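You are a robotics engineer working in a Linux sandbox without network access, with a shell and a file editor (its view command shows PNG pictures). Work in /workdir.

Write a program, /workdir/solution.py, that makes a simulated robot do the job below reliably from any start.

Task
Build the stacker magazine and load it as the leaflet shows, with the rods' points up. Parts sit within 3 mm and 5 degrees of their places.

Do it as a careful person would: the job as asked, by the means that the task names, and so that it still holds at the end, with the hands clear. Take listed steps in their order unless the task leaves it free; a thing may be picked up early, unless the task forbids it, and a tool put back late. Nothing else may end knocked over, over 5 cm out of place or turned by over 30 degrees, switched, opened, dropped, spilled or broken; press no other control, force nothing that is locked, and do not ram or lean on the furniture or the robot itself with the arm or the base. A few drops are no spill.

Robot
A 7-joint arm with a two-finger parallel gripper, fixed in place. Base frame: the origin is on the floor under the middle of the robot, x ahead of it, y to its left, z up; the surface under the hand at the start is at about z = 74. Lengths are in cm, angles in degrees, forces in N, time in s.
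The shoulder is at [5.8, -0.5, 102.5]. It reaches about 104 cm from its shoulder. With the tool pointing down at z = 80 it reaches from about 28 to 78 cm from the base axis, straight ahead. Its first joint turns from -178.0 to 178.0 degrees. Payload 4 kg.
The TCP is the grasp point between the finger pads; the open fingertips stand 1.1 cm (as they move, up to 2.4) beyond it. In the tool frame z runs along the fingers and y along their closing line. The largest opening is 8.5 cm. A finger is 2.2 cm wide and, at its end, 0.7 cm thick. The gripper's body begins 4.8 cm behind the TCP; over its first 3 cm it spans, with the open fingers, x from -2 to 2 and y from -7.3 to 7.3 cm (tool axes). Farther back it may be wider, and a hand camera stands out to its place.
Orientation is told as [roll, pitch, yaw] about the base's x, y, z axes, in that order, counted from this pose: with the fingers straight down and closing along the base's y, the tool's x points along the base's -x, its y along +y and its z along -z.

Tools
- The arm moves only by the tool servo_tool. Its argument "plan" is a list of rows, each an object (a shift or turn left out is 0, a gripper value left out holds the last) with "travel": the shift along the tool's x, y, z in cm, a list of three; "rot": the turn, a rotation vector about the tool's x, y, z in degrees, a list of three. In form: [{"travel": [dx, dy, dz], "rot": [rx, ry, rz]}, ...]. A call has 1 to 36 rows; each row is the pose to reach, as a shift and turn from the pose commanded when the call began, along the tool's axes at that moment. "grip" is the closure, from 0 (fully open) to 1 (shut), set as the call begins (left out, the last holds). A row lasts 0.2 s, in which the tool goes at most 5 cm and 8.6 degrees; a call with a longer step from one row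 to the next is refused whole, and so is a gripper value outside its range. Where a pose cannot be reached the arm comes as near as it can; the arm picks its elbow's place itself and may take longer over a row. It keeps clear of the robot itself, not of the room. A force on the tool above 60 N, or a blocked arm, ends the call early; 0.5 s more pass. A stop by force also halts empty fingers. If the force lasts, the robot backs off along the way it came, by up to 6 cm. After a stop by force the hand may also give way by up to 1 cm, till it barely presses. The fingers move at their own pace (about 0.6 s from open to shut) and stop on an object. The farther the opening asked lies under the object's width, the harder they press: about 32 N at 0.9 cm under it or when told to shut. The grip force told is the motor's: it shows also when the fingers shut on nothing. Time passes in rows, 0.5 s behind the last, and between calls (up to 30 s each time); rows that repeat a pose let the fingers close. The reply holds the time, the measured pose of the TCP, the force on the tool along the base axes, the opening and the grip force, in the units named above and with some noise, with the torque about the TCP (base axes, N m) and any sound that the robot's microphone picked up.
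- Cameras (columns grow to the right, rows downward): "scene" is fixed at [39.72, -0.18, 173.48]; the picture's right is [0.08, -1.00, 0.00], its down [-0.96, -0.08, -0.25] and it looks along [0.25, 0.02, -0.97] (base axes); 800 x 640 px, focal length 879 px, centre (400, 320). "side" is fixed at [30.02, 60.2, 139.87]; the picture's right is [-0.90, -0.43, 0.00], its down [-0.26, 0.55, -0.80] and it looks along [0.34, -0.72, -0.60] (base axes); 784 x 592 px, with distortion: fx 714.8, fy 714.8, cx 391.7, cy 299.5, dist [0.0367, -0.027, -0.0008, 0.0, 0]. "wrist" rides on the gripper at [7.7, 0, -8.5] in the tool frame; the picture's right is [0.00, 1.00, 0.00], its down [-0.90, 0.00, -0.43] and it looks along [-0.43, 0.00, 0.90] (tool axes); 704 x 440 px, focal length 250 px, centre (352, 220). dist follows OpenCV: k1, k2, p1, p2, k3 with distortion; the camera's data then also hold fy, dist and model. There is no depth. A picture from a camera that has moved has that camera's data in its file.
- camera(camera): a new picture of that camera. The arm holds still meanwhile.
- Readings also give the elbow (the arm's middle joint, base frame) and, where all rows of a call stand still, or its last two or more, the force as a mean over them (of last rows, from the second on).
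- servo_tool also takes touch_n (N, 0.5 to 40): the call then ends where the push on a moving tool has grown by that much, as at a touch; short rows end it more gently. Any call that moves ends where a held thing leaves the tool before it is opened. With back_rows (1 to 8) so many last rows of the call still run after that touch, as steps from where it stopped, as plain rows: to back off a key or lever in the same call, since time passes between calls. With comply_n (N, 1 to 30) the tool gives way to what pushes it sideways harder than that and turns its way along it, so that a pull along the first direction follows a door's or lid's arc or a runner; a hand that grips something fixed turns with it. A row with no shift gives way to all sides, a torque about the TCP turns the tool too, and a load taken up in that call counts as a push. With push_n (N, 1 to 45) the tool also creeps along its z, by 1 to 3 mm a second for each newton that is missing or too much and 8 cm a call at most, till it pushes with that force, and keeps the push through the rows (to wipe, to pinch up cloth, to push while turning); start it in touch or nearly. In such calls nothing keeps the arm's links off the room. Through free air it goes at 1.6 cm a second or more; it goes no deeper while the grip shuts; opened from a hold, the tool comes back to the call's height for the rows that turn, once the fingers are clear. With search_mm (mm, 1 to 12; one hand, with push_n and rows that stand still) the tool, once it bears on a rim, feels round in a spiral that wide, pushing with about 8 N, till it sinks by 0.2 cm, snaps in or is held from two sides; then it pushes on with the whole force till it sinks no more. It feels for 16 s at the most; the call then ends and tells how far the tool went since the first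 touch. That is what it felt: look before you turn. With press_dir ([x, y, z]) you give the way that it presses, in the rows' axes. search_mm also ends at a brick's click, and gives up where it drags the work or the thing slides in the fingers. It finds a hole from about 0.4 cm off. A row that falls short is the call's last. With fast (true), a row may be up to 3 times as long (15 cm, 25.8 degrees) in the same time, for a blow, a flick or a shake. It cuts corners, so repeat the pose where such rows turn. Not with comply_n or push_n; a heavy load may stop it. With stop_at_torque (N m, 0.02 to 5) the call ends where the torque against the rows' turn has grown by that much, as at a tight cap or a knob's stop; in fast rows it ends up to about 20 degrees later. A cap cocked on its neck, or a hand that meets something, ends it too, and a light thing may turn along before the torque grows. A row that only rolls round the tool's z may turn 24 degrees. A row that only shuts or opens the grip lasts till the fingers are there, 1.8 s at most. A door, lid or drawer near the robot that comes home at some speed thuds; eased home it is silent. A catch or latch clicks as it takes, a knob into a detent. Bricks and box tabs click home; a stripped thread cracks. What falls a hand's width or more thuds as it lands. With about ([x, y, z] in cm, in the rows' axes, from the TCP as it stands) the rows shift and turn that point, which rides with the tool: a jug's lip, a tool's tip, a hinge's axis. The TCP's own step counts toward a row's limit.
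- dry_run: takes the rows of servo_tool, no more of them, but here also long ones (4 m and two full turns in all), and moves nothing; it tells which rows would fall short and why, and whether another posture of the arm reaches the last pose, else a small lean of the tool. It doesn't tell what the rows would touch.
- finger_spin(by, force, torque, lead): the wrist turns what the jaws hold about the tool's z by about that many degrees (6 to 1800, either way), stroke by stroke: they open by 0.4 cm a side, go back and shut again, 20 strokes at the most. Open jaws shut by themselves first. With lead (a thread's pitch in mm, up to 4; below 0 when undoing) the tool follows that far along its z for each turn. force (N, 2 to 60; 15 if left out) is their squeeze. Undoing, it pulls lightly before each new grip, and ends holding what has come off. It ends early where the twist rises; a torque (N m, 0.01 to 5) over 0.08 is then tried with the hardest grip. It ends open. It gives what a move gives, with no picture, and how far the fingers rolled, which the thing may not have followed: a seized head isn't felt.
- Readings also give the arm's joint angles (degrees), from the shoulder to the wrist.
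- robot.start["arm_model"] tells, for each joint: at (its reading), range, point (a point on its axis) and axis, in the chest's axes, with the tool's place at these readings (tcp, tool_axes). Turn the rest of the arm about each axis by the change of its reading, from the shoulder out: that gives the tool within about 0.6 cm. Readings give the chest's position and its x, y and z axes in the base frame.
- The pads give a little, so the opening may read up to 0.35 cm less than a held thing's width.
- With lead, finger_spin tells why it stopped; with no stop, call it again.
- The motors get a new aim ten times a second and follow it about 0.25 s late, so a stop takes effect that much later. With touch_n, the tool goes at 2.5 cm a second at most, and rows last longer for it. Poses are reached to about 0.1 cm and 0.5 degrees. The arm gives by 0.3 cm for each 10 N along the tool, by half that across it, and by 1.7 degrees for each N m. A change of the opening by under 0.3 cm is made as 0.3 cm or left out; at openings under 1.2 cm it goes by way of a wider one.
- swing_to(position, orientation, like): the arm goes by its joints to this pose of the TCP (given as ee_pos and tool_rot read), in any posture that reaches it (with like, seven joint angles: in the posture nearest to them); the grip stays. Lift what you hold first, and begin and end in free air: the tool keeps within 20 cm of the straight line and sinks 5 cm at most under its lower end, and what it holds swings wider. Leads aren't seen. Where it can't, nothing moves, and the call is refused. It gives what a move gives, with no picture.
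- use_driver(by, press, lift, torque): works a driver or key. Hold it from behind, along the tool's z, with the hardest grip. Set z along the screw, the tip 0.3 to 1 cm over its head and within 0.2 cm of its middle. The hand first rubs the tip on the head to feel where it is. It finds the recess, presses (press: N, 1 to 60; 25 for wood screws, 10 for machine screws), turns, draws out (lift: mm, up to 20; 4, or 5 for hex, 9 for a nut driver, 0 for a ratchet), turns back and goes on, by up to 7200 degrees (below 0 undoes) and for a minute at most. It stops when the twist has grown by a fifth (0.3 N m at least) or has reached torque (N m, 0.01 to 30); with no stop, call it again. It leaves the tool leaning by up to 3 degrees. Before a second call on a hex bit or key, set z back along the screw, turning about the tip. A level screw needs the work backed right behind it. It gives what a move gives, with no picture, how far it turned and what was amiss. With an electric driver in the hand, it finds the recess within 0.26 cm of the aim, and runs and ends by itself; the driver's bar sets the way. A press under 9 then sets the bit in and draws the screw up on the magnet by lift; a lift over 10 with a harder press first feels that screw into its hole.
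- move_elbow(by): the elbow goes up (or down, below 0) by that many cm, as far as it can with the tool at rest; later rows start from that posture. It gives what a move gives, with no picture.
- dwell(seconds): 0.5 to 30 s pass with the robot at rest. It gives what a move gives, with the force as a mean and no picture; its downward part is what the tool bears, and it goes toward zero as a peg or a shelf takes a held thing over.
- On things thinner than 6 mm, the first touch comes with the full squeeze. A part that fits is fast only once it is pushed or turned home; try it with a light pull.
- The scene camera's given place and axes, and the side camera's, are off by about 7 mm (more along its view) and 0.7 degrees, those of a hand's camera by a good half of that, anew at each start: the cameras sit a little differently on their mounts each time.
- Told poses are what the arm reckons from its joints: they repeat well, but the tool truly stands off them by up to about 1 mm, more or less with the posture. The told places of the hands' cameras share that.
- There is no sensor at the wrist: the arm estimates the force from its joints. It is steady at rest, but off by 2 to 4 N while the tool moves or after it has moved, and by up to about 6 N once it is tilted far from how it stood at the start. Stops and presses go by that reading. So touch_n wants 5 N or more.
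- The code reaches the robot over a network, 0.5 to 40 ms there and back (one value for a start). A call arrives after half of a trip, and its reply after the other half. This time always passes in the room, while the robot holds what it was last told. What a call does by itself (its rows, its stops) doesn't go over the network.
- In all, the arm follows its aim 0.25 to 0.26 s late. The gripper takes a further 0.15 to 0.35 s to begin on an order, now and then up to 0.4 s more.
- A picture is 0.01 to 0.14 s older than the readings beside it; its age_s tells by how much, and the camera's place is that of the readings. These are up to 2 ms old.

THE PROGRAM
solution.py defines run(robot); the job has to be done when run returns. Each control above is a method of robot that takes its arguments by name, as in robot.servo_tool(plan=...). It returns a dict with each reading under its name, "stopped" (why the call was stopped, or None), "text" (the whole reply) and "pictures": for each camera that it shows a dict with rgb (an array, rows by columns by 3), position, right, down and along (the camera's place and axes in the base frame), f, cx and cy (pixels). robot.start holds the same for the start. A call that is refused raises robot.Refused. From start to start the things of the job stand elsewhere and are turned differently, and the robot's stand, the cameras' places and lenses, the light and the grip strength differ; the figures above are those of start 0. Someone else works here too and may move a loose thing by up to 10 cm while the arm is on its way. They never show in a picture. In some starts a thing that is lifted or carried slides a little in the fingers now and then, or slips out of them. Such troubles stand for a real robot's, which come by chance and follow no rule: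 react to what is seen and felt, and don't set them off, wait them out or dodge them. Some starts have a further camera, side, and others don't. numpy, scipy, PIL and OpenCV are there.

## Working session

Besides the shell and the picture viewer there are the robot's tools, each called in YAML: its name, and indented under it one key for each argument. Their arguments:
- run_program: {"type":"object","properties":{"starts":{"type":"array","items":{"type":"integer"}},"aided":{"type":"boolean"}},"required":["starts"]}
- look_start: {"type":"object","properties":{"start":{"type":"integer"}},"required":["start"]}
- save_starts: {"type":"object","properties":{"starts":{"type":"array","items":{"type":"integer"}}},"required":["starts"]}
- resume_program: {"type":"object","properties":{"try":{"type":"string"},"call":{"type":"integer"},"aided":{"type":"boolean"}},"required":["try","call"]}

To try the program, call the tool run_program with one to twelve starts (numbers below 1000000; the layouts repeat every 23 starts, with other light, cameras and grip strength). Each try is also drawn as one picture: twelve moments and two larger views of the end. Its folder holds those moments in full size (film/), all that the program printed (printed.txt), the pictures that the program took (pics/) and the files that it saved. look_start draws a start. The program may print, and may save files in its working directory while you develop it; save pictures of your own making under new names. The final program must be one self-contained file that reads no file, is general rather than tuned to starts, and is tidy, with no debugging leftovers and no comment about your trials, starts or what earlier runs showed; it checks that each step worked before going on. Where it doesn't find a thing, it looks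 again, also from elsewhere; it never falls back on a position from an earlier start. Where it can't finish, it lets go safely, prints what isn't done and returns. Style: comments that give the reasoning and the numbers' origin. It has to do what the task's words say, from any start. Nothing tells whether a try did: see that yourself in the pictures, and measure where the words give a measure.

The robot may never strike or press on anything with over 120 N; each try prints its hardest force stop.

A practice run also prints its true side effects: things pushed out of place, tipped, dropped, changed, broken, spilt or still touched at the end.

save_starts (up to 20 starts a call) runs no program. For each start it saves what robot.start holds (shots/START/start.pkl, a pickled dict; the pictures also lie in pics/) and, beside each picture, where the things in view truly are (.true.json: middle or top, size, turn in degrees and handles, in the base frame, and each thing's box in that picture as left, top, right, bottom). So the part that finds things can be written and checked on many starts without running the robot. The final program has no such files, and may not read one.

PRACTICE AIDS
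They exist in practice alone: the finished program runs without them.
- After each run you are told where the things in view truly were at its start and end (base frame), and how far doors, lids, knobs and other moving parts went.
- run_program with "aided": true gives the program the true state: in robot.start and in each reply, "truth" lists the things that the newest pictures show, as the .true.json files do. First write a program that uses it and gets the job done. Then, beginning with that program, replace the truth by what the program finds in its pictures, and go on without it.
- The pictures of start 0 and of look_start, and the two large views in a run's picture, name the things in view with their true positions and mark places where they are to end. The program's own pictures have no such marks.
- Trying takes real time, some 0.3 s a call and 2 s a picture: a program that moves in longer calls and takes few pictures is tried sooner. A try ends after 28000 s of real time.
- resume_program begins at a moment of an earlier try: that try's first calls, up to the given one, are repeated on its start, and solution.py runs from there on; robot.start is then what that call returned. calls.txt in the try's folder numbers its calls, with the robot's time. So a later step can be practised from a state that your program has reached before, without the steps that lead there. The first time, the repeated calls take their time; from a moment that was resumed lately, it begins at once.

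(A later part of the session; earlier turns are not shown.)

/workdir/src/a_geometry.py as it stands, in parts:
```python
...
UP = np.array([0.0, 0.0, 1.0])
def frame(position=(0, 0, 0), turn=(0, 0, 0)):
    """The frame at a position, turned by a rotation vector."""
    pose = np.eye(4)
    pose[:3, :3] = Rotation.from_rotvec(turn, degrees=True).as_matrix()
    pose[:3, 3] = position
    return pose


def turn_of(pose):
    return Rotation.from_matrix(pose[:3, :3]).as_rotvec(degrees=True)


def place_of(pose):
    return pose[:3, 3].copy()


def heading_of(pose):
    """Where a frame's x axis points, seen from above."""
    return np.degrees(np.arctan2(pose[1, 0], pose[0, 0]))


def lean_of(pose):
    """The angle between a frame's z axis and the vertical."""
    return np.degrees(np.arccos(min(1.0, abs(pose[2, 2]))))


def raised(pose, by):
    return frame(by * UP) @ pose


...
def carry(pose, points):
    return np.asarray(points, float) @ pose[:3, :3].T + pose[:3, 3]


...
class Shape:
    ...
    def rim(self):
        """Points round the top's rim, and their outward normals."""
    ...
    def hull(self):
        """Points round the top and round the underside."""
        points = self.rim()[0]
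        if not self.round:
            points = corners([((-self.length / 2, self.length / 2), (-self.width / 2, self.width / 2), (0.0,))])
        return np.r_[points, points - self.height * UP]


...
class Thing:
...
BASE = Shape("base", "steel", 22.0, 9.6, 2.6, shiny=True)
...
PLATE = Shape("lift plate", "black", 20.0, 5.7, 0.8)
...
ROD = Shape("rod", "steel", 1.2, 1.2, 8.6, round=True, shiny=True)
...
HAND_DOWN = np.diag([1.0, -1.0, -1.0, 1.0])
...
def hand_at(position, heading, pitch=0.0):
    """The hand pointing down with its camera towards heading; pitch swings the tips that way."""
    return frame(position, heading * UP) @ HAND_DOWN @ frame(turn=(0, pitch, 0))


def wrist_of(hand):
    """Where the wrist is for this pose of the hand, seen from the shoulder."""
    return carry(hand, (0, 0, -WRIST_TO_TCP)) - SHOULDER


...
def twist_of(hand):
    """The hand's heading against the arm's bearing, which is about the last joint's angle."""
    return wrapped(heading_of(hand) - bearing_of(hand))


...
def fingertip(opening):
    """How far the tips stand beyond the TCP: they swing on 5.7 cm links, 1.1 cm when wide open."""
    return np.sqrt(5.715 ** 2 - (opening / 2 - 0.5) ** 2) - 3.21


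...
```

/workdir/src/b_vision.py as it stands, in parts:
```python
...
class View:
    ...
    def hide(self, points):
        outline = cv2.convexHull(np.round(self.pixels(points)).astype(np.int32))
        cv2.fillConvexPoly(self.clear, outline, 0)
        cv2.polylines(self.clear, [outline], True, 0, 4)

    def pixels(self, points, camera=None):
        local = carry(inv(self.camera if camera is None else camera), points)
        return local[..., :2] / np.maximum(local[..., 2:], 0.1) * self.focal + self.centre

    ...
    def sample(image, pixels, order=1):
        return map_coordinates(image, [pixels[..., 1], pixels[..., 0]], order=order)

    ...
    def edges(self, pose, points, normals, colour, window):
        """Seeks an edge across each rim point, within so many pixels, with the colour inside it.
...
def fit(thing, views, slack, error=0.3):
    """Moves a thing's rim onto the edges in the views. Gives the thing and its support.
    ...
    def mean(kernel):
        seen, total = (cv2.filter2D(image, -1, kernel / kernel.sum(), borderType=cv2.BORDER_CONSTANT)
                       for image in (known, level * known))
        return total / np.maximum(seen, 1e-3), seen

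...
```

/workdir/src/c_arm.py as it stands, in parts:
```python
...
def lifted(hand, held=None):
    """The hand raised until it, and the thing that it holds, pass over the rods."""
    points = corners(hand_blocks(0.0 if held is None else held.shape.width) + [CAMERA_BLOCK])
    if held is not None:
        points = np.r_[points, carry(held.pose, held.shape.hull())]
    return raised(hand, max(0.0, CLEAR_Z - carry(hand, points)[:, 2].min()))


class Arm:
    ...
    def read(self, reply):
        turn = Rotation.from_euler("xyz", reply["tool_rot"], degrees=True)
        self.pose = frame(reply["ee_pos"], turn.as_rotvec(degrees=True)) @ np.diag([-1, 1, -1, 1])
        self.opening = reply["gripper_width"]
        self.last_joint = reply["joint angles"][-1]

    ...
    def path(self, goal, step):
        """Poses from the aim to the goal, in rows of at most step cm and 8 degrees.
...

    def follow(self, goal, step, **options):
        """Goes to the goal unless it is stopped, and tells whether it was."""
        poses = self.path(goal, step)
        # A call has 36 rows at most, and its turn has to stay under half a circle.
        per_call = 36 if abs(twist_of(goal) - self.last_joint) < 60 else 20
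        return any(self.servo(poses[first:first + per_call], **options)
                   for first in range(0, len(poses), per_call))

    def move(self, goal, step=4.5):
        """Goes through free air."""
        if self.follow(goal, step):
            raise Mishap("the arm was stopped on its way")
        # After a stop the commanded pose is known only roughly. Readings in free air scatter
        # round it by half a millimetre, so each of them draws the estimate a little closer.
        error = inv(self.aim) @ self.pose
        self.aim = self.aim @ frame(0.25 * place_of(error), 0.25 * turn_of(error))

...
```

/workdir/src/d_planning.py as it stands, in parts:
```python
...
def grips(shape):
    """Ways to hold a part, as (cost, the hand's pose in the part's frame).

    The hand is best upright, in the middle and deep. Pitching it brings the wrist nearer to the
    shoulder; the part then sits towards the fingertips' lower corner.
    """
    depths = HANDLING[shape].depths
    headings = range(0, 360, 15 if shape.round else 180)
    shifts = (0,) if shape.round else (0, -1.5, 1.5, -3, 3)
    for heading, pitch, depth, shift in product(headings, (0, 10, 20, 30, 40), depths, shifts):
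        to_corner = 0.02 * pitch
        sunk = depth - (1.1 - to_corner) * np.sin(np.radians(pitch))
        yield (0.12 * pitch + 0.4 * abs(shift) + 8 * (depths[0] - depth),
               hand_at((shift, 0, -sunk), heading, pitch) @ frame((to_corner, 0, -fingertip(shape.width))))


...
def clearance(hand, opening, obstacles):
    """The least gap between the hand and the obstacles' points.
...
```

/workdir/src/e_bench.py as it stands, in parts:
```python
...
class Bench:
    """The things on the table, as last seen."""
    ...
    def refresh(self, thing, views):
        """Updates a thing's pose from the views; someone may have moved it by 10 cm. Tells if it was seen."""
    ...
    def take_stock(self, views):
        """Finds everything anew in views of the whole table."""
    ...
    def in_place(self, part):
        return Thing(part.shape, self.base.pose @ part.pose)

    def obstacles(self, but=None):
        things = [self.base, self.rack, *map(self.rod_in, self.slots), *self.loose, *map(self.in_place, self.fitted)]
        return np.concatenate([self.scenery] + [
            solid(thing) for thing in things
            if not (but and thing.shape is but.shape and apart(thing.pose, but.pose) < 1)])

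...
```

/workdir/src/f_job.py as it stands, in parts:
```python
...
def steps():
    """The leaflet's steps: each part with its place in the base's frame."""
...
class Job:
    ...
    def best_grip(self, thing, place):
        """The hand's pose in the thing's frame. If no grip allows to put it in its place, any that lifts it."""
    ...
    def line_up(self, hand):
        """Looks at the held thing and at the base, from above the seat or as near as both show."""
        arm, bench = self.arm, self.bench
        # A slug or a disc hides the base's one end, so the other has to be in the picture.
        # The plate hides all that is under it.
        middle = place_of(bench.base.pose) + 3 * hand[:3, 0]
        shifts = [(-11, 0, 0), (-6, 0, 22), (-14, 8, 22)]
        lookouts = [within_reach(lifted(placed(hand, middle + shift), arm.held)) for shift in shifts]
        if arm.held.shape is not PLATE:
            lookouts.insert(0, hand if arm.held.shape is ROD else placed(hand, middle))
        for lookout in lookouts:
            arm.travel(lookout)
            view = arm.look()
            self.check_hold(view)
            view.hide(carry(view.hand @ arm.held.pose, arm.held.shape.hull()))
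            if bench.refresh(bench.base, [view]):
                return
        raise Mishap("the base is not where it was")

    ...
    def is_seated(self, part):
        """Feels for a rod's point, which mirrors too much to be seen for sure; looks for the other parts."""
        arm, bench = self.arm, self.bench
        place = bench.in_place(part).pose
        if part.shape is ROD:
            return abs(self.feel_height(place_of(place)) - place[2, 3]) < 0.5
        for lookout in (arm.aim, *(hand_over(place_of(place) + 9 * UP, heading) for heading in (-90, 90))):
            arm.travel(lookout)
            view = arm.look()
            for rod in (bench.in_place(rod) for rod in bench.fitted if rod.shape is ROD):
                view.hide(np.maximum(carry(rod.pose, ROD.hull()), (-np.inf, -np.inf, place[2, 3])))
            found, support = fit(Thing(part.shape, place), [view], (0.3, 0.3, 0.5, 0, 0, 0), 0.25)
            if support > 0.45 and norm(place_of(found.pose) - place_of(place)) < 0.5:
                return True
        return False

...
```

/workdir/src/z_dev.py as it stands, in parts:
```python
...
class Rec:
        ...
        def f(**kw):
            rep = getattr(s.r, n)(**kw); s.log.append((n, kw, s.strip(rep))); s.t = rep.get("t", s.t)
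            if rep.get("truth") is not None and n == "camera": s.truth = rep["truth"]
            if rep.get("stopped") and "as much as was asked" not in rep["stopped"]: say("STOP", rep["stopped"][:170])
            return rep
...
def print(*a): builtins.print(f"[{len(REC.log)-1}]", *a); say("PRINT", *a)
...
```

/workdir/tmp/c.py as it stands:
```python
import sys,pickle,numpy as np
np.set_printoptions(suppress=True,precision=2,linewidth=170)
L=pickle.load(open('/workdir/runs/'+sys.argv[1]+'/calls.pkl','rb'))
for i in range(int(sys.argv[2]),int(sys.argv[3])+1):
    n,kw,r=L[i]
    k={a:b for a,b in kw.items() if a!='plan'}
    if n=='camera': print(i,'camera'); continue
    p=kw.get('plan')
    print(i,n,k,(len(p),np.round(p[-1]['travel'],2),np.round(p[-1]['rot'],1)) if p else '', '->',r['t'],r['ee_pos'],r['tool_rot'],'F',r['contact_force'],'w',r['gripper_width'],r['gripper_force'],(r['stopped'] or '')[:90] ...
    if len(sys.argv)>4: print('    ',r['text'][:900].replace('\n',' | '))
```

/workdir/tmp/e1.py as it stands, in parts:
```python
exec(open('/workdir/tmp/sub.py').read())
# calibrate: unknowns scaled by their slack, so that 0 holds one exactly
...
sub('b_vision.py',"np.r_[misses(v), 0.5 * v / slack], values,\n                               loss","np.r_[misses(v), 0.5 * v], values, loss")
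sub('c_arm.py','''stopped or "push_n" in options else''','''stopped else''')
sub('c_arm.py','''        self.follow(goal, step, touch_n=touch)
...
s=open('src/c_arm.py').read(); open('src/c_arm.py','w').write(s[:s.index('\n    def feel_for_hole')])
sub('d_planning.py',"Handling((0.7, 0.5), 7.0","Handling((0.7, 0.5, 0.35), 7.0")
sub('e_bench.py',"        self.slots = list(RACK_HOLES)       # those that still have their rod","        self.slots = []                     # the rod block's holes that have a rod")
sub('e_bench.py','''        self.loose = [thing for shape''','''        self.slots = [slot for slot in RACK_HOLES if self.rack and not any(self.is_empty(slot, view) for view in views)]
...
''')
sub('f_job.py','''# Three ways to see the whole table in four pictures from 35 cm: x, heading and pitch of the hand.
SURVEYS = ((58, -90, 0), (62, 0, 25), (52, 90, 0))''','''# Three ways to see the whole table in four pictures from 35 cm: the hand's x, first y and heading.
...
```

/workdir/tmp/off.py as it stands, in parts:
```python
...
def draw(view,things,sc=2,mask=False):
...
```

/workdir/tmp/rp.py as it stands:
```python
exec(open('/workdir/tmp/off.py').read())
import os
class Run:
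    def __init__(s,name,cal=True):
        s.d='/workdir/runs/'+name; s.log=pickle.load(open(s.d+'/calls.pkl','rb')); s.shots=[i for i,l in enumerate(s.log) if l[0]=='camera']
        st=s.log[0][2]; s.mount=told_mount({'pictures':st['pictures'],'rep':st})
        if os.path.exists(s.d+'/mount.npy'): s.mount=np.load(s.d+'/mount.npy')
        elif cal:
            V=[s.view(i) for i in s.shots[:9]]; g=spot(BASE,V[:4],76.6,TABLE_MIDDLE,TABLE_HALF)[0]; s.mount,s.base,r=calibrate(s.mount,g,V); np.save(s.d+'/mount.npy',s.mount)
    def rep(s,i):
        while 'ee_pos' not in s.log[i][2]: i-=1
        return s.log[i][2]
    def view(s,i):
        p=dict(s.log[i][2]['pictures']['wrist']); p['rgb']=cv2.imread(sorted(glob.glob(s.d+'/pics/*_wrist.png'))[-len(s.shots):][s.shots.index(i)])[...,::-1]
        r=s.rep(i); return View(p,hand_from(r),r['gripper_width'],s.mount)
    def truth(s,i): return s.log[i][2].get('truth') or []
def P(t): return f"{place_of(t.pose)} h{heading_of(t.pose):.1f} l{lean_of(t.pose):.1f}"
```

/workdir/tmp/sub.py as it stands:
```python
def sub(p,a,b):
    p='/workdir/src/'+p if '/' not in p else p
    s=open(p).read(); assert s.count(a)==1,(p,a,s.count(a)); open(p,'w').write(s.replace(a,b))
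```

View /workdir/tmp/a.png

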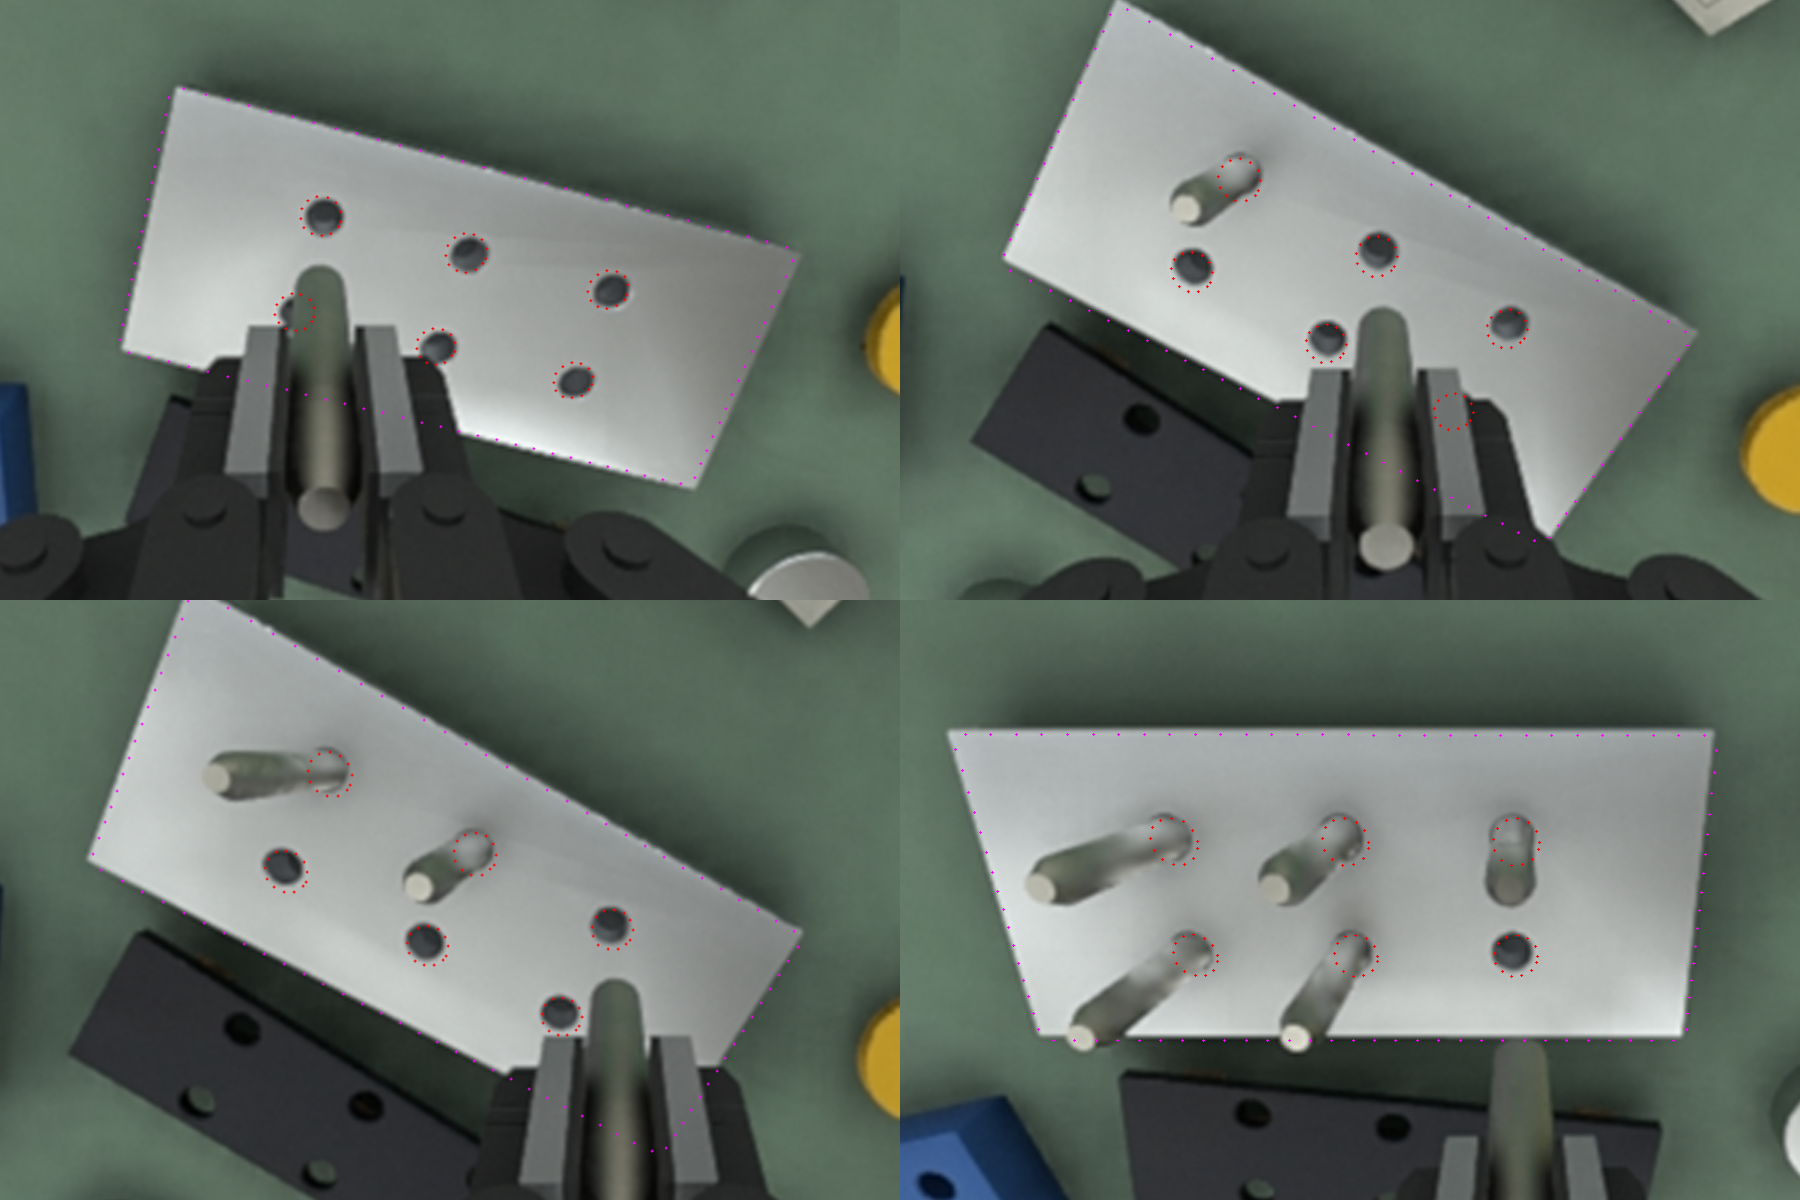

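```bash
cd /workdir && python - <<'E'
import pickle,glob,re,numpy as np
for d in sorted(glob.glob('runs/01[02]_*')):
    L=pickle.load(open(d+'/calls.pkl','rb')); a=np.mean([r['pictures']['wrist']['age_s'] for n,k,r in L if n=='camera'])
    P=np.array([[float(x) for x in m[1].split()][:2] for m in re.finditer(r'refresh base@\[(.*?)\].*-> True',open(d+'/log.txt').read())][:6])
    print(d,round(a,3),np.round(P.std(0),3),np.round(P.mean(0)))
E
cat > tmp/t2.py <<'E'
exec(open('tmp/rp.py').read())
R=Run('012_start222'); V=[R.view(i) for i in R.shots[:4]]; b=Bench(); b.z=73.95; b.take_stock(V); b.slots=[]; b.fitted=list(steps())[:6]
th=[t for t in b.loose if t.shape is PLATE][0]; print(P(th)); ob=b.obstacles(but=th)
for c,g in grips(PLATE):
    h=th.pose@g; held=Thing(PLATE,inv(g))
    if lean_of(g)>25 and abs(place_of(g)[2]-1.0)<9 and heading_of(h)>0 and c<7: print(round(c,2),round(lean_of(g)),place_of(g),round(heading_of(h)),round(norm(wrist_of(h)),1),round(norm(wrist_of(lifted(h,held))),1),round(twist_of(h)),[round(clearance(h,w,ob),2) for w in(7,5.7)])
E
python tmp/t2.py
```

```text
runs/010_start1 0.096 [0.036 0.028] [60.  5.]
runs/010_start10 0.041 [0.011 0.013] [65. 10.]
runs/010_start11 0.104 [0.025 0.038] [55. 10.]
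runs/010_start15 0.03 [0.015 0.03 ] [70.  5.]
runs/010_start21 0.028 [0.01  0.043] [54.  0.]
runs/010_start3 0.031 [0.019 0.017] [75.  5.]
runs/012_start210 0.125 [0.07  0.105] [75.  5.]
runs/012_start214 0.083 [0.056 0.059] [70. 10.]
runs/012_start217 0.032 [0.016 0.016] [65. 10.]
runs/012_start222 0.088 [0.018 0.061] [69.  5.]
runs/012_start223 0.039 [0.011 0.015] [65. 10.]
runs/012_start228 0.098 [0.024 0.037] [54.  0.]
[80.69 10.36 74.75] h-98.4 l0.0
3.6 30 [ 0.48 -0.    1.58] 82 72.6 73.4 86 [np.float64(0.71), np.float64(0.5)]
4.2 30 [-1.02 -0.    1.58] 82 72.7 73.5 85 [np.float64(0.79), np.float64(0.61)]
4.2 30 [ 1.98 -0.    1.58] 82 72.5 73.3 87 [np.float64(0.7), np.float64(0.48)]
4.8 30 [-2.52 -0.    1.58] 82 72.8 73.7 84 [np.float64(0.78), np.float64(0.77)]
4.8 30 [ 3.48 -0.    1.58] 82 72.4 73.3 88 [np.float64(0.7), np.float64(0.49)]
5.2 30 [ 0.48 -0.    1.78] 82 72.6 73.5 86 [np.float64(0.7), np.float64(0.7)]
5.8 30 [-1.02 -0.    1.78] 82 72.7 73.6 85 [np.float64(0.99), np.float64(0.78)]
5.8 30 [ 1.98 -0.    1.78] 82 72.5 73.4 87 [np.float64(0.7), np.float64(0.68)]
6.4 30 [-2.52 -0.    1.78] 82 72.8 73.7 84 [np.float64(0.98), np.float64(0.91)]
6.4 30 [ 3.48 -0.    1.78] 82 72.4 73.3 88 [np.float64(0.7), np.float64(0.69)]
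6.4 30 [ 0.48 -0.    1.93] 82 72.6 73.5 86 [np.float64(0.7), np.float64(0.7)]
7.0 30 [-1.02 -0.    1.93] 82 72.7 73.6 85 [np.float64(1.14), np.float64(0.91)]
7.0 30 [ 1.98 -0.    1.93] 82 72.5 73.4 87 [np.float64(0.7), np.float64(0.7)]
4.8 40 [ 0.67 -0.    1.54] 82 72.4 72.8 90 [np.float64(0.24), np.float64(0.16)]
5.4 40 [-0.83 -0.    1.54] 82 72.5 72.9 88 [np.float64(0.24), np.float64(0.35)]
5.4 40 [ 2.17 -0.    1.54] 82 72.4 72.8 91 [np.float64(0.24), np.float64(0.09)]
6.0 40 [-2.33 -0.    1.54] 82 72.5 72.9 87 [np.float64(0.25), np.float64(0.57)]
6.0 40 [ 3.67 -0.    1.54] 82 72.5 72.9 92 [np.float64(0.24), np.float64(0.05)]
6.4 40 [ 0.67 -0.    1.74] 82 72.4 72.9 90 [np.float64(0.44), np.float64(0.27)]
```

```bash
cd /workdir && cat > tmp/t2.py <<'E'
exec(open('tmp/rp.py').read())
ims=[]
for n,i,p in (('012_start223',210,(64.49,9.9,76.5)),('012_start228',213,(54.47,0.09,76.5))):
    R=Run(n); b=Thing(BASE,frame(p,-90*UP)); v=R.view(i); f,s=fit(b,[v],(1,1,0,0,0,3),.5); print(P(f),s)
    pts,nr,_=v.rim(f); found,ac,vis,good=v.edges(f.pose,pts,nr,'steel',2); im=draw(v,[],sc=1.3,mask=True)
    for u,g,vi in zip(v.pixels(carry(f.pose,pts)),good,vis):
        if abs(u).max()<2000: cv2.circle(im,tuple(np.round(u*1.3).astype(int)),2,(0,255,0) if g else (0,0,255) if vi else (255,0,0),-1)
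    ims.append(im)
cv2.imwrite('tmp/a.png',np.hstack(ims))
E
python tmp/t2.py
```

```text
[64.52  9.92 76.5 ] h-89.9 l0.0 0.5625
[54.44  0.01 76.5 ] h-90.0 l0.0 0.5
```

View /workdir/tmp/a.png

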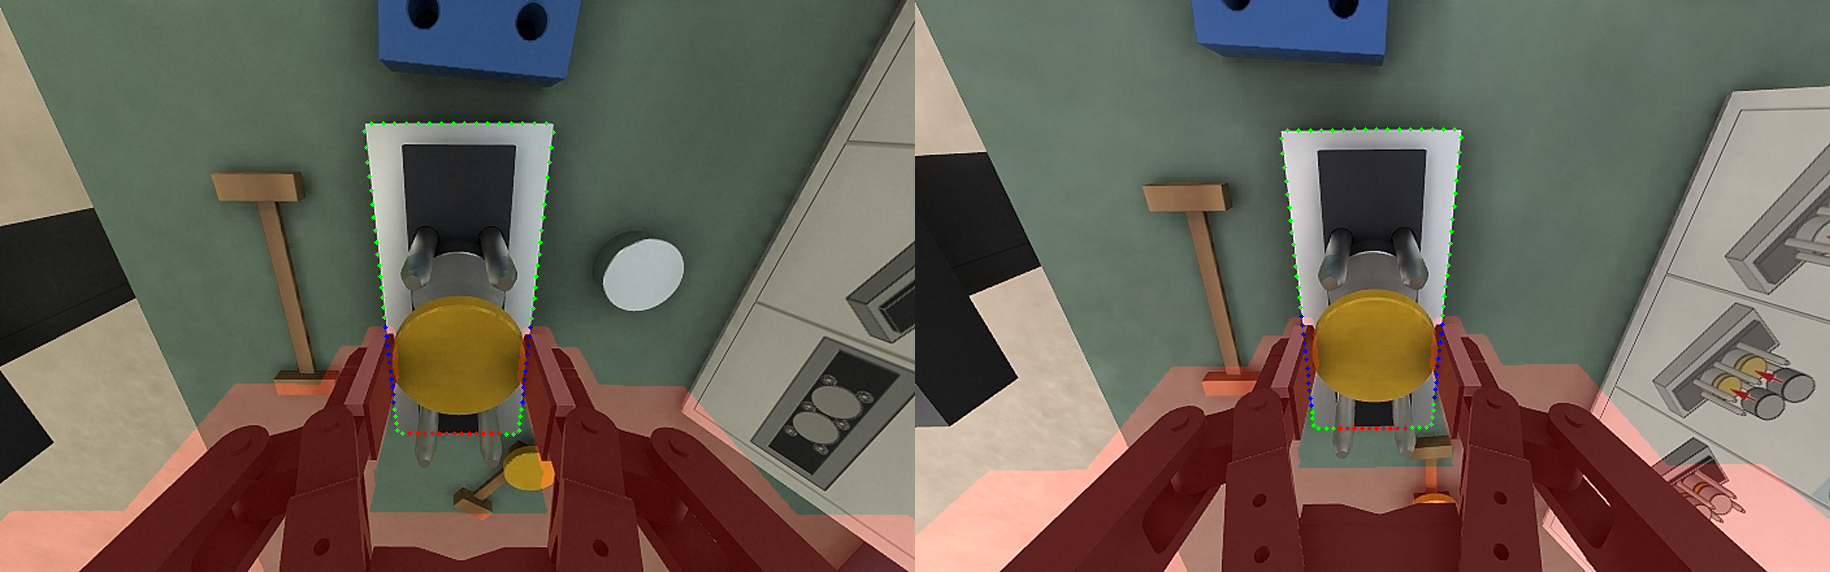

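```bash
cd /workdir && cat > tmp/e2.py <<'E'
exec(open('/workdir/tmp/sub.py').read())
sub('c_arm.py','''    def follow(self, goal, step, **options):
        """Goes to the goal unless it is stopped, and tells whether it was."""
        poses = self.path(goal, step)
''','''    def follow(self, goal, step, rest=0, **options):
        """Goes to the goal and rests there for so many rows, unless it is stopped. Tells whether it was."""
        poses = self.path(goal, step) + [goal] * rest
''')
sub('c_arm.py','''    def move(self, goal, step=4.5):
        """Goes through free air."""
        if self.follow(goal, step):''','''    def move(self, goal, step=4.5):
        """Goes through free air. A picture may be 0.14 s old, so the arm is given time to settle."""
        if self.follow(goal, step, rest=2):''')
sub('d_planning.py','''    shifts = (0,) if shape.round else (0, -1.5, 1.5, -3, 3)
    for heading, pitch, depth, shift in product(headings, (0, 10, 20, 30, 40), depths, shifts):''','''    shifts, rolls = ((0,), (0,)) if shape.round else ((0, -1.5, 1.5, -3, 3), (0, -3, 3))
    for heading, pitch, depth, shift, roll in product(headings, (0, 10, 20, 30, 40), depths, shifts, rolls):''')
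sub('d_planning.py','''        yield (0.12 * pitch + 0.4 * abs(shift) + 8 * (depths[0] - depth),
               hand_at((shift, 0, -sunk), heading, pitch) @ frame((to_corner, 0, -fingertip(shape.width))))''','''        yield (0.12 * pitch + 0.4 * abs(shift) + 8 * (depths[0] - depth) + 0.7 * abs(roll),
               frame((shift, 0, -sunk), (roll, 0, 0)) @ hand_at((0, 0, 0), heading, pitch)
               @ frame((to_corner, 0, -fingertip(shape.width))))''')
sub('e_bench.py','''    def obstacles(self''','''    def hide_fitted(self, view, z):
        """Masks what stands in the magazine above a height."""
        for thing in map(self.in_place, self.fitted):
            if thing.pose[2, 3] > z + 0.1:
                view.hide(np.maximum(carry(thing.pose, thing.shape.hull()), (-np.inf, -np.inf, z)))

    def obstacles(self''')
sub('f_job.py','''            for rod in (bench.in_place(rod) for rod in bench.fitted if rod.shape is ROD):
                view.hide(np.maximum(carry(rod.pose, ROD.hull()), (-np.inf, -np.inf, place[2, 3])))
''','''            bench.hide_fitted(view, place[2, 3])
''')
sub('f_job.py','''            if bench.refresh(bench.base, [view]):''','''            bench.hide_fitted(view, bench.base.pose[2, 3])
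            if bench.refresh(bench.base, [view]):''')
sub('f_job.py',"[:, 2].min()\n        arm.move(raised(hand, 3.0))","[:, 2].min() + 0.07      # the tips give by that much\n        arm.move(raised(hand, 3.0))")
E
python tmp/e2.py && ./build.sh dev && python tmp/t2.py >/dev/null; cat > tmp/t2.py <<'E'
exec(open('tmp/rp.py').read())
R=Run('012_start222'); V=[R.view(i) for i in R.shots[:4]]; b=Bench(); b.z=73.95; b.take_stock(V); b.slots=[]; b.fitted=list(steps())[:6]
j=Job.__new__(Job); j.bench=b; th=[t for t in b.loose if t.shape is PLATE][0]; t=time.time()
g=j.best_grip(th,b.in_place(list(steps())[6]).pose); print(place_of(g),turn_of(inv(HAND_DOWN)@g),lean_of(g),time.time()-t)
E
python tmp/t2.py
```

```text
1182 solution.py
[ 0.48 -0.11  1.78] [-46.37  -4.53 173.06] 30.13572556346732 0.14954733848571777
```

run_program:
  starts: [10,15,210,213,215,227]
  aided: true

```text
start 10: the program ran to its end; ended at 448 s after 272 calls; force stops 0; side effects: none; picture: runs/013_start10/film.png
truly, at the start (base frame, cm): guide rod middle [65.7, 35.5, 78.9], turned -59.0 degrees; guide rod middle [68.0, 31.5, 78.9], turned -59.0 degrees; guide rod middle [70.4, 27.6, 78.9], turned -59.0 degrees; guide rod middle [69.8, 38.0, 78.9], turned -59.0 degrees; guide rod middle [72.1, 34.0, 78.9], turned -59.0 degrees; guide rod middle [74.5, 30.1, 78.9], turned -59.0 degrees; lift plate middle [54.4, 0.8, 75.6], turned -93.0 degrees; sawn slug middle [53.0, 21.3, 75.0], turned -42.0 degrees; sawn slug middle [77.6, 5.7, 75.0], turned -43.0 degrees; spacer disc middle [70.9, -10.5, 75.6], turned -69.0 degrees; sawn slug middle [44.0, 4.8, 75.0], turned -78.0 degrees; sawn slug middle [60.1, -14.9, 75.0], turned -179.0 degrees; spacer disc middle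 [73.9, -18.3, 75.6], turned -69.0 degrees; plate rest middle [54.4, 0.8, 74.6], turned -93.0 degrees; pad rest middle [72.4, -14.4, 74.6], turned -69.0 degrees
truly, at the end (base frame, cm): guide rod middle [66.3, 15.2, 79.1], turned -29.0 degrees; guide rod middle [66.3, 10.0, 79.1], turned -15.0 degrees; guide rod middle [66.3, 4.8, 79.1], turned -45.0 degrees; guide rod middle [62.7, 15.2, 79.1], turned -45.0 degrees; guide rod middle [62.7, 10.0, 79.1], turned -30.0 degrees; guide rod middle [62.7, 4.8, 79.1], turned -75.0 degrees; lift plate middle [64.5, 10.0, 77.0], turned -90.0 degrees; sawn slug middle [64.5, 7.4, 78.4], turned 18.0 degrees; sawn slug middle [64.5, 7.3, 81.2], turned 47.0 degrees; spacer disc middle [64.6, 12.6, 79.8], turned 51.0 degrees; sawn slug middle [64.5, 12.7, 78.4], turned 13.0 degrees; sawn slug middle [64.5, 12.7, 81.2], turned -74.0 degrees; spacer disc middle [64.6, 7.5, 79.8], turned 37.0 degrees; magazine base middle [64.5, 10.0, 75.3], turned -90.0 degrees; plate rest middle [54.4, 0.8, 74.6], turned -93.0 degrees; pad rest middle [72.4, -14.4, 74.6], turned -69.0 degrees
[271] The magazine is built and loaded.

start 15: the program ran to its end; ended at 265 s after 156 calls; force stops 0; side effects: mg plate is still touched; picture: runs/013_start15/film.png
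truly, at the start (base frame, cm): guide rod middle [52.4, 29.3, 78.9], turned -63.0 degrees; guide rod middle [54.5, 25.2, 78.9], turned -63.0 degrees; guide rod middle [56.6, 21.1, 78.9], turned -63.0 degrees; guide rod middle [56.7, 31.5, 78.9], turned -63.0 degrees; guide rod middle [58.8, 27.4, 78.9], turned -63.0 degrees; guide rod middle [60.9, 23.3, 78.9], turned -63.0 degrees; lift plate middle [80.8, 10.3, 74.4], turned -99.0 degrees; sawn slug middle [60.5, -12.4, 75.0], turned 47.0 degrees; sawn slug middle [58.4, -31.8, 75.0], turned -68.0 degrees; spacer disc middle [73.6, -11.7, 75.6], turned -66.0 degrees; sawn slug middle [50.4, -20.1, 75.0], turned 81.0 degrees; sawn slug middle [60.9, -22.1, 75.0], turned -174.0 degrees; spacer disc middle [77.0, -19.4, 75.6], turned -66.0 degrees; rod block middle [56.7, 26.3, 75.5], turned -63.0 degrees; plate rest middle [57.5, 5.0, 74.6], turned -90.0 degrees
truly, at the end (base frame, cm): guide rod middle [71.3, -0.2, 79.1], turned -135.0 degrees; guide rod middle [71.3, 10.2, 79.1], turned -131.0 degrees; guide rod middle [71.3, 5.0, 79.1], turned -45.0 degrees; guide rod middle [67.7, -0.2, 79.1], turned -90.0 degrees; guide rod middle [67.7, 10.2, 79.1], turned -135.0 degrees; guide rod middle [67.7, 5.0, 79.1], turned -90.0 degrees; lift plate middle [77.4, 9.3, 95.3], turned -102.0 degrees; sawn slug middle [60.5, -12.4, 75.0], turned 47.0 degrees; sawn slug middle [58.4, -31.8, 75.0], turned -68.0 degrees; spacer disc middle [73.6, -11.7, 75.6], turned -66.0 degrees; sawn slug middle [50.4, -20.1, 75.0], turned 81.0 degrees; sawn slug middle [60.9, -22.1, 75.0], turned -174.0 degrees; spacer disc middle [77.0, -19.4, 75.6], turned -66.0 degrees; magazine base middle [69.5, 5.0, 75.3], turned -90.0 degrees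; leaflet middle [99.7, 16.7, 87.3], turned -99.0 degrees; plate rest middle [57.5, 5.0, 74.6], turned -90.0 degrees
[155] Stopped: there is no room to put down the lift plate. Not fitted: lift plate, slug, slug, spacer disc, spacer disc, slug, slug.

start 210: the program ran to its end; ended at 532 s after 317 calls; force stops 0; side effects: none; picture: runs/013_start210/film.png
truly, at the start (base frame, cm): guide rod middle [56.9, 29.2, 78.9], turned -77.0 degrees; guide rod middle [57.9, 24.7, 78.9], turned -77.0 degrees; guide rod middle [59.0, 20.2, 78.9], turned -77.0 degrees; guide rod middle [61.6, 30.3, 78.9], turned -77.0 degrees; guide rod middle [62.6, 25.8, 78.9], turned -77.0 degrees; guide rod middle [63.7, 21.3, 78.9], turned -77.0 degrees; lift plate middle [63.9, 4.5, 75.6], turned -96.0 degrees; sawn slug middle [53.2, 10.5, 75.0], turned -81.0 degrees; sawn slug middle [65.5, -12.8, 75.0], turned -8.0 degrees; spacer disc middle [77.5, -12.9, 75.6], turned -110.0 degrees; sawn slug middle [87.1, -20.6, 75.0], turned 134.0 degrees; sawn slug middle [65.2, -25.5, 75.0], turned 105.0 degrees; spacer disc middle [74.7, -20.7, 75.6], turned -110.0 degrees; pad rest middle [76.1, -16.8, 74.6], turned -110.0 degrees
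truly, at the end (base frame, cm): guide rod middle [76.3, -0.2, 79.1], turned -75.0 degrees; guide rod middle [76.3, 5.0, 79.1], turned -121.0 degrees; guide rod middle [76.3, 10.2, 79.1], turned -120.0 degrees; guide rod middle [72.7, -0.2, 79.1], turned -105.0 degrees; guide rod middle [72.7, 5.0, 79.1], turned -149.0 degrees; guide rod middle [72.7, 10.2, 79.1], turned -135.0 degrees; lift plate middle [74.5, 5.0, 77.0], turned -90.0 degrees; sawn slug middle [74.5, 7.6, 78.4], turned -6.0 degrees; sawn slug middle [74.6, 2.4, 78.4], turned 97.0 degrees; spacer disc middle [74.5, 2.5, 79.8], turned -35.0 degrees; sawn slug middle [74.6, 2.5, 81.2], turned -121.0 degrees; sawn slug middle [74.6, 7.6, 81.2], turned -135.0 degrees; spacer disc middle [74.5, 7.6, 79.8], turned 40.0 degrees; magazine base middle [74.5, 5.0, 75.3], turned -90.0 degrees; plate rest middle [63.9, 4.5, 74.6], turned -96.0 degrees; pad rest middle [76.1, -16.8, 74.6], turned -110.0 degrees
[281] the slug slipped out of the fingers; looking again
[316] The magazine is built and loaded.

start 213: the program ran to its end; ended at 475 s after 289 calls; force stops 0; side effects: none; picture: runs/013_start213/film.png
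truly, at the start (base frame, cm): guide rod middle [62.6, 36.5, 78.9], turned -89.0 degrees; guide rod middle [62.7, 31.9, 78.9], turned -89.0 degrees; guide rod middle [62.8, 27.3, 78.9], turned -89.0 degrees; guide rod middle [67.4, 36.6, 78.9], turned -89.0 degrees; guide rod middle [67.5, 32.0, 78.9], turned -89.0 degrees; guide rod middle [67.6, 27.4, 78.9], turned -89.0 degrees; lift plate middle [55.9, 10.8, 75.6], turned 85.0 degrees; sawn slug middle [81.4, 5.4, 75.0], turned -96.0 degrees; sawn slug middle [83.4, 18.1, 75.0], turned -66.0 degrees; spacer disc middle [71.2, -11.3, 75.6], turned -98.0 degrees; sawn slug middle [55.5, -13.4, 75.0], turned -72.0 degrees; sawn slug middle [82.9, -11.6, 75.0], turned -110.0 degrees; spacer disc middle [70.0, -19.7, 75.6], turned -98.0 degrees
truly, at the end (base frame, cm): guide rod middle [71.3, 4.8, 79.1], turned -75.0 degrees; guide rod middle [71.3, 10.0, 79.1], turned -91.0 degrees; guide rod middle [71.3, 15.2, 79.1], turned -120.0 degrees; guide rod middle [67.7, 4.8, 79.1], turned -105.0 degrees; guide rod middle [67.7, 10.0, 79.1], turned -148.0 degrees; guide rod middle [67.7, 15.2, 79.1], turned -135.0 degrees; lift plate middle [69.5, 10.0, 77.0], turned 90.0 degrees; sawn slug middle [69.5, 7.4, 78.4], turned -6.0 degrees; sawn slug middle [69.5, 7.4, 81.2], turned 9.0 degrees; spacer disc middle [69.5, 12.6, 79.8], turned -38.0 degrees; sawn slug middle [69.5, 12.6, 78.4], turned 34.0 degrees; sawn slug middle [69.5, 12.6, 81.2], turned -5.0 degrees; spacer disc middle [69.6, 7.4, 79.8], turned 52.0 degrees; magazine base middle [69.5, 10.0, 75.3], turned -90.0 degrees; plate rest middle [57.5, 10.0, 74.6], turned -90.0 degrees; pad rest middle [70.6, -15.5, 74.6], turned -98.0 degrees
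[288] The magazine is built and loaded.

start 215: the program ran to its end; ended at 495 s after 291 calls; force stops 0; side effects: none; picture: runs/013_start215/film.png
truly, at the start (base frame, cm): guide rod middle [46.2, 26.2, 78.9], turned -79.0 degrees; guide rod middle [47.0, 21.7, 78.9], turned -79.0 degrees; guide rod middle [47.9, 17.2, 78.9], turned -79.0 degrees; guide rod middle [50.9, 27.1, 78.9], turned -79.0 degrees; guide rod middle [51.7, 22.6, 78.9], turned -79.0 degrees; guide rod middle [52.6, 18.1, 78.9], turned -79.0 degrees; lift plate middle [44.2, -5.2, 74.4], turned 93.0 degrees; sawn slug middle [54.7, -32.8, 75.0], turned -20.0 degrees; sawn slug middle [79.4, 3.3, 75.0], turned -111.0 degrees; spacer disc middle [76.5, -15.6, 75.6], turned -85.0 degrees; sawn slug middle [85.0, -25.7, 75.0], turned 25.0 degrees; sawn slug middle [53.6, -15.7, 75.0], turned 139.0 degrees; spacer disc middle [77.2, -23.9, 75.6], turned -85.0 degrees; plate rest middle [52.5, 0.0, 74.6], turned -90.0 degrees; magazine base middle [64.5, 0.0, 75.3], turned -90.0 degrees; pad rest middle [76.9, -19.7, 74.6], turned -85.0 degrees
truly, at the end (base frame, cm): guide rod middle [66.3, -5.2, 79.1], turned -150.0 degrees; guide rod middle [66.3, 0.0, 79.1], turned -89.0 degrees; guide rod middle [66.3, 5.2, 79.1], turned -135.0 degrees; guide rod middle [62.7, -5.2, 79.1], turned -105.0 degrees; guide rod middle [62.7, 0.0, 79.1], turned -150.0 degrees; guide rod middle [62.7, 5.2, 79.1], turned -150.0 degrees; lift plate middle [64.5, 0.0, 77.0], turned -90.0 degrees; sawn slug middle [64.5, -2.6, 78.4], turned -80.0 degrees; sawn slug middle [64.5, 2.6, 81.2], turned -21.0 degrees; spacer disc middle [64.5, 2.6, 79.8], turned 50.0 degrees;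 sawn slug middle [64.5, -2.5, 81.2], turned -52.0 degrees; sawn slug middle [64.5, 2.6, 78.4], turned -116.0 degrees; spacer disc middle [64.5, -2.6, 79.8], turned -145.0 degrees; magazine base middle [64.5, 0.0, 75.3], turned -90.0 degrees; plate rest middle [52.5, 0.0, 74.6], turned -90.0 degrees; pad rest middle [76.9, -19.7, 74.6], turned -85.0 degrees
[290] The magazine is built and loaded.

start 227: the program ran to its end; ended at 412 s after 244 calls; force stops 0; side effects: none; picture: runs/013_start227/film.png
truly, at the start (base frame, cm): guide rod middle [61.8, 28.7, 78.9], turned -91.0 degrees; guide rod middle [61.7, 24.1, 78.9], turned -91.0 degrees; guide rod middle [61.6, 19.5, 78.9], turned -91.0 degrees; guide rod middle [66.6, 28.7, 78.9], turned -91.0 degrees; guide rod middle [66.5, 24.1, 78.9], turned -91.0 degrees; guide rod middle [66.4, 19.5, 78.9], turned -91.0 degrees; lift plate middle [50.5, 15.5, 75.1], turned 110.0 degrees; sawn slug middle [62.2, -26.1, 75.0], turned -109.0 degrees; sawn slug middle [54.9, -35.1, 75.0], turned -110.0 degrees; spacer disc middle [69.8, -22.7, 75.6], turned -82.0 degrees; sawn slug middle [77.4, -8.3, 75.0], turned 138.0 degrees; sawn slug middle [80.9, -17.2, 75.0], turned 58.0 degrees; spacer disc middle [71.0, -31.1, 75.6], turned -82.0 degrees
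truly, at the end (base frame, cm): guide rod middle [66.3, -5.2, 79.1], turned -165.0 degrees; guide rod middle [66.3, 0.0, 79.1], turned -89.0 degrees; guide rod middle [66.3, 5.2, 79.1], turned -135.0 degrees; guide rod middle [47.9, 2.1, 78.3], turned -120.0 degrees; guide rod middle [45.8, 6.0, 78.3], turned -133.0 degrees; guide rod middle [61.6, 1.3, 77.2], turned 159.0 degrees; lift plate middle [50.5, 15.5, 75.1], turned 110.0 degrees; sawn slug middle [62.2, -26.1, 75.0], turned -109.0 degrees; sawn slug middle [54.9, -35.1, 75.0], turned -110.0 degrees; spacer disc middle [69.8, -22.7, 75.6], turned -82.0 degrees; sawn slug middle [77.4, -8.3, 75.0], turned 138.0 degrees; sawn slug middle [80.9, -17.2, 75.0], turned 58.0 degrees; spacer disc middle [71.0, -31.1, 75.6], turned -82.0 degrees; rod block middle [64.1, 24.1, 75.5], turned -91.0 degrees
[53] the rod slipped out of the fingers; looking again
[116] the rod slipped out of the fingers; looking again
[152] the rod does not go in; looking again
[189] the rod does not go in; looking again
[204] no rod is in sight; looking again
[214] no rod is in sight; looking again
[223] no rod is in sight; looking again
[233] no rod is in sight; looking again
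[243] Stopped: a rod could not be fitted. Not fitted: rod, rod, rod, lift plate, slug, slug, spacer disc, spacer disc, slug, slug.
```

```bash
cd /workdir && python tmp/sum.py 013 | cut -c1-900; python tmp/c.py 013_start227 49 53 | cut -c1-170; python tmp/c.py 013_start227 112 116 | cut -c1-170;  python tmp/c.py 013_start210 278 281 | cut -c1-170; grep -A3 slipped runs/013_start210/log.txt | cut -c1-250
```

```text
013_start10 maxF 7 [271] PRINT The magazine is built and loaded.; cpu 16.7
013_start15 maxF 4 [155] PRINT Stopped: there is no room to put down the lift plate. Not fitted: lift plate, slug, slug, spac; cpu 11.1
013_start210 maxF 5 [235] set_aside  -> None ; [281] STOP stopped in row 4: the held thing left the tool; the commanded pose is now the measured one; [281] PRINT the slug slipped out of the fingers; looking again; [298] is_seated slug@[2.6 0.  5.6]h0l0.0 -> False ; [316] PRINT The magazine is built and loaded.; cpu 22.6
013_start213 maxF 5 [195] set_aside  -> None ; [288] PRINT The magazine is built and loaded.; cpu 17.9
013_start215 maxF 6 [218] set_aside  -> None ; [284] hold sup0.92 err[-0.05 -0.07 -0.04] tilt4; [290] PRINT The magazine is built and loaded.; cpu 16.6
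013_start227 maxF 6 [53] STOP stopped in row 4: the held thing left the tool; the commanded pose is now the measured one; [53] PRINT the rod slipped out of the fingers; looking again; [67] is_seated rod@[0.  1.8 6.8]h0l0.0 -> False ; [116] STOP stopped in row 10: the held thing left the tool; the commanded pose is now the measured one; [116] PRINT the rod slipped out of the fingers; looking again; [130] is_seated rod@[-5.2 -1.8  6.8]h0l0.0 -> False ; [142] insert calls 2 FAILED; [147] insert calls 2 FAILED; [152] insert calls 2 FAILED; [152] PRINT the rod does not go in; looking again; [158] set_aside  -> None ; [179] insert calls 2 FAILED; [184] insert calls 2 FAILED; [189] insert calls 2 FAILED; [189] PRINT the rod does not go in; looking again; [195] set_aside  -> None ; [204] PRINT no rod is in sight; looking again; [214] PRINT no rod is in sight; looking again; [223] PRINT no rod is
49 servo_tool {} (3, array([-0.01,  0.  ,  0.  ]), array([ 0.,  0., -0.])) -> 84.3 [61.81, 24.11, 87.0] [0.1, 0.0, -136.1] F [-0.6, 0.7, 0.2] w 2.6 0.2 
50 servo_tool {'touch_n': 8.0} (11, array([-0.  ,  0.  ,  5.08]), array([ 0.,  0., -0.])) -> 87.0 [61.82, 24.09, 81.88] [0.0, 0.0, -136.1] F [-0.7, -1.1, 0.6] w 2.6 0.1 
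51 servo_tool {'grip': 1.0} (1, array([0., 0., 0.]), array([ 0., -0., -0.])) -> 88.1 [61.82, 24.1, 81.89] [0.0, 0.0, -136.1] F [-0.6, -0.9, 0.9] w 1.2 21.6 
52 servo_tool {} (5, array([ 0.,  0., -3.]), array([ 0., -0., -0.])) -> 89.7 [61.73, 24.08, 84.94] [0.0, 0.0, -136.1] F [-0.7, 0.0, -1.4] w 1.2 22.2 
53 servo_tool {} (5, array([ 0.  ,  0.  , -6.87]), array([0., 0., 0.])) -> 90.8 [61.76, 24.04, 91.86] [0.0, 0.1, -136.2] F [0.8, 0.8, 0.1] w 0.0 18.0 stopped in row 4: th
112 servo_tool {'touch_n': 8.0} (11, array([0.01, 0.01, 5.11]), array([-0., -0., -0.])) -> 192.3 [66.52, 19.41, 81.9] [-0.1, 0.1, -121.2] F [-2.0, 0.5, 0.1] w 2.6 0.1 
113 servo_tool {'grip': 1.0} (1, array([-0.,  0.,  0.]), array([0., 0., 0.])) -> 193.4 [66.52, 19.41, 81.9] [-0.1, 0.0, -121.2] F [-2.2, 0.5, 0.1] w 1.2 21.6 
114 servo_tool {} (5, array([-0.,  0., -3.]), array([0., 0., 0.])) -> 195.0 [66.5, 19.45, 84.89] [-0.1, 0.1, -121.2] F [-1.3, 0.1, -2.2] w 1.2 22.0 
115 servo_tool {} (5, array([ 0. , -0. , -6.9]), array([ 0., -0., -0.])) -> 196.5 [66.49, 19.44, 91.83] [-0.1, 0.1, -121.2] F [-1.0, 1.3, -1.4] w 1.2 22.0 
116 servo_tool {} (10, array([-14.12,   4.18,  -0.01]), array([ 0. ,  0. , 59.2])) -> 198.7 [62.81, 5.14, 91.85] [-0.4, 0.1, 179.9] F [-0.6, 2.2, 0.0] w 0.0 18.0 stopped 
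278 servo_tool {'touch_n': 8.0} (7, array([-1.55, -0.02,  2.68]), array([0.1, 0. , 0. ])) -> 466.9 [86.55, -20.56, 77.06] [0.3, 29.9, 165.2] F [-0.7, 0.5, 1.0] w 6.77 0.1
279 servo_tool {'grip': 1.0} (1, array([0., 0., 0.]), array([-0., -0.,  0.])) -> 468.6 [86.56, -20.5, 77.11] [-0.1, 29.9, 165.1] F [-0.7, 0.8, -0.1] w 5.0 43.6 
280 servo_tool {} (5, array([ 1.5,  0. , -2.6]), array([-0., -0.,  0.])) -> 470.1 [86.55, -20.5, 80.11] [-0.1, 29.9, 165.1] F [-0.4, 1.6, -1.4] w 5.0 43.5 
281 servo_tool {} (5, array([ 3.75, -0.  , -6.51]), array([-0., -0., -0.])) -> 471.4 [86.52, -20.5, 87.51] [-0.2, 30.0, 165.1] F [-0.8, -0.3, -1.0] w 3.85 1.0 stopped in 
[281  471] PRINT the slug slipped out of the fingers; looking again
[290  483] take_stock  -> None 0 slots (slug@[ 87.38 -20.9   75.99]h0l0.0)rod block@[60.38 25.32 76.99]h-77l0.0
[298  500] is_seated slug@[2.6 0.  5.6]h0l0.0 -> False 
[299  501] best_grip  -> [-0.53  0.14  1.11]h-15l30.0 
```

```bash
cd /workdir && cat > tmp/t2.py <<'E'
exec(open('tmp/rp.py').read())
ims=[]
for n in ('011_start5','011_start13','013_start227'):
    R=Run(n); c=[]
    for i in R.shots[-10:]:
        v=None
        for t in R.truth(i):
            if t['name']=='guide rod' and t['tilt']>30:
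                v=v or R.view(i); u=v.pixels(np.array(t['centre'])); d=norm(np.array(t['centre'])-place_of(v.camera))
                if v.sample(v.clear,u[None])[0]>.9: c.append((d,i,v,t,u))
    c.sort(key=lambda x:x[0]); seen={}
    for d,i,v,t,u in c:
        k=tuple(t['centre']); seen[k]=seen.get(k,0)+1
        if seen[k] in (1,2) or n[-1]=='7' and seen[k]<5:
            sc=300/(11*250/d); im=cv2.getRectSubPix(v.rgb[...,::-1].astype('u1'),(int(300/sc),)*2,(float(u[0]),float(u[1])))
            im=cv2.resize(im,(300,300),interpolation=cv2.INTER_CUBIC); cv2.putText(im,f"{d:.0f} {t['yaw']}",(3,14),0,.5,(0,255,255)); ims.append(im)
ims=(ims+[ims[0]*0]*20)[:20]
cv2.imwrite('tmp/a.png',np.vstack([np.hstack(ims[k:k+5]) for k in range(0,20,5)]))
E
python tmp/t2.py
```

```text
(no output)
```

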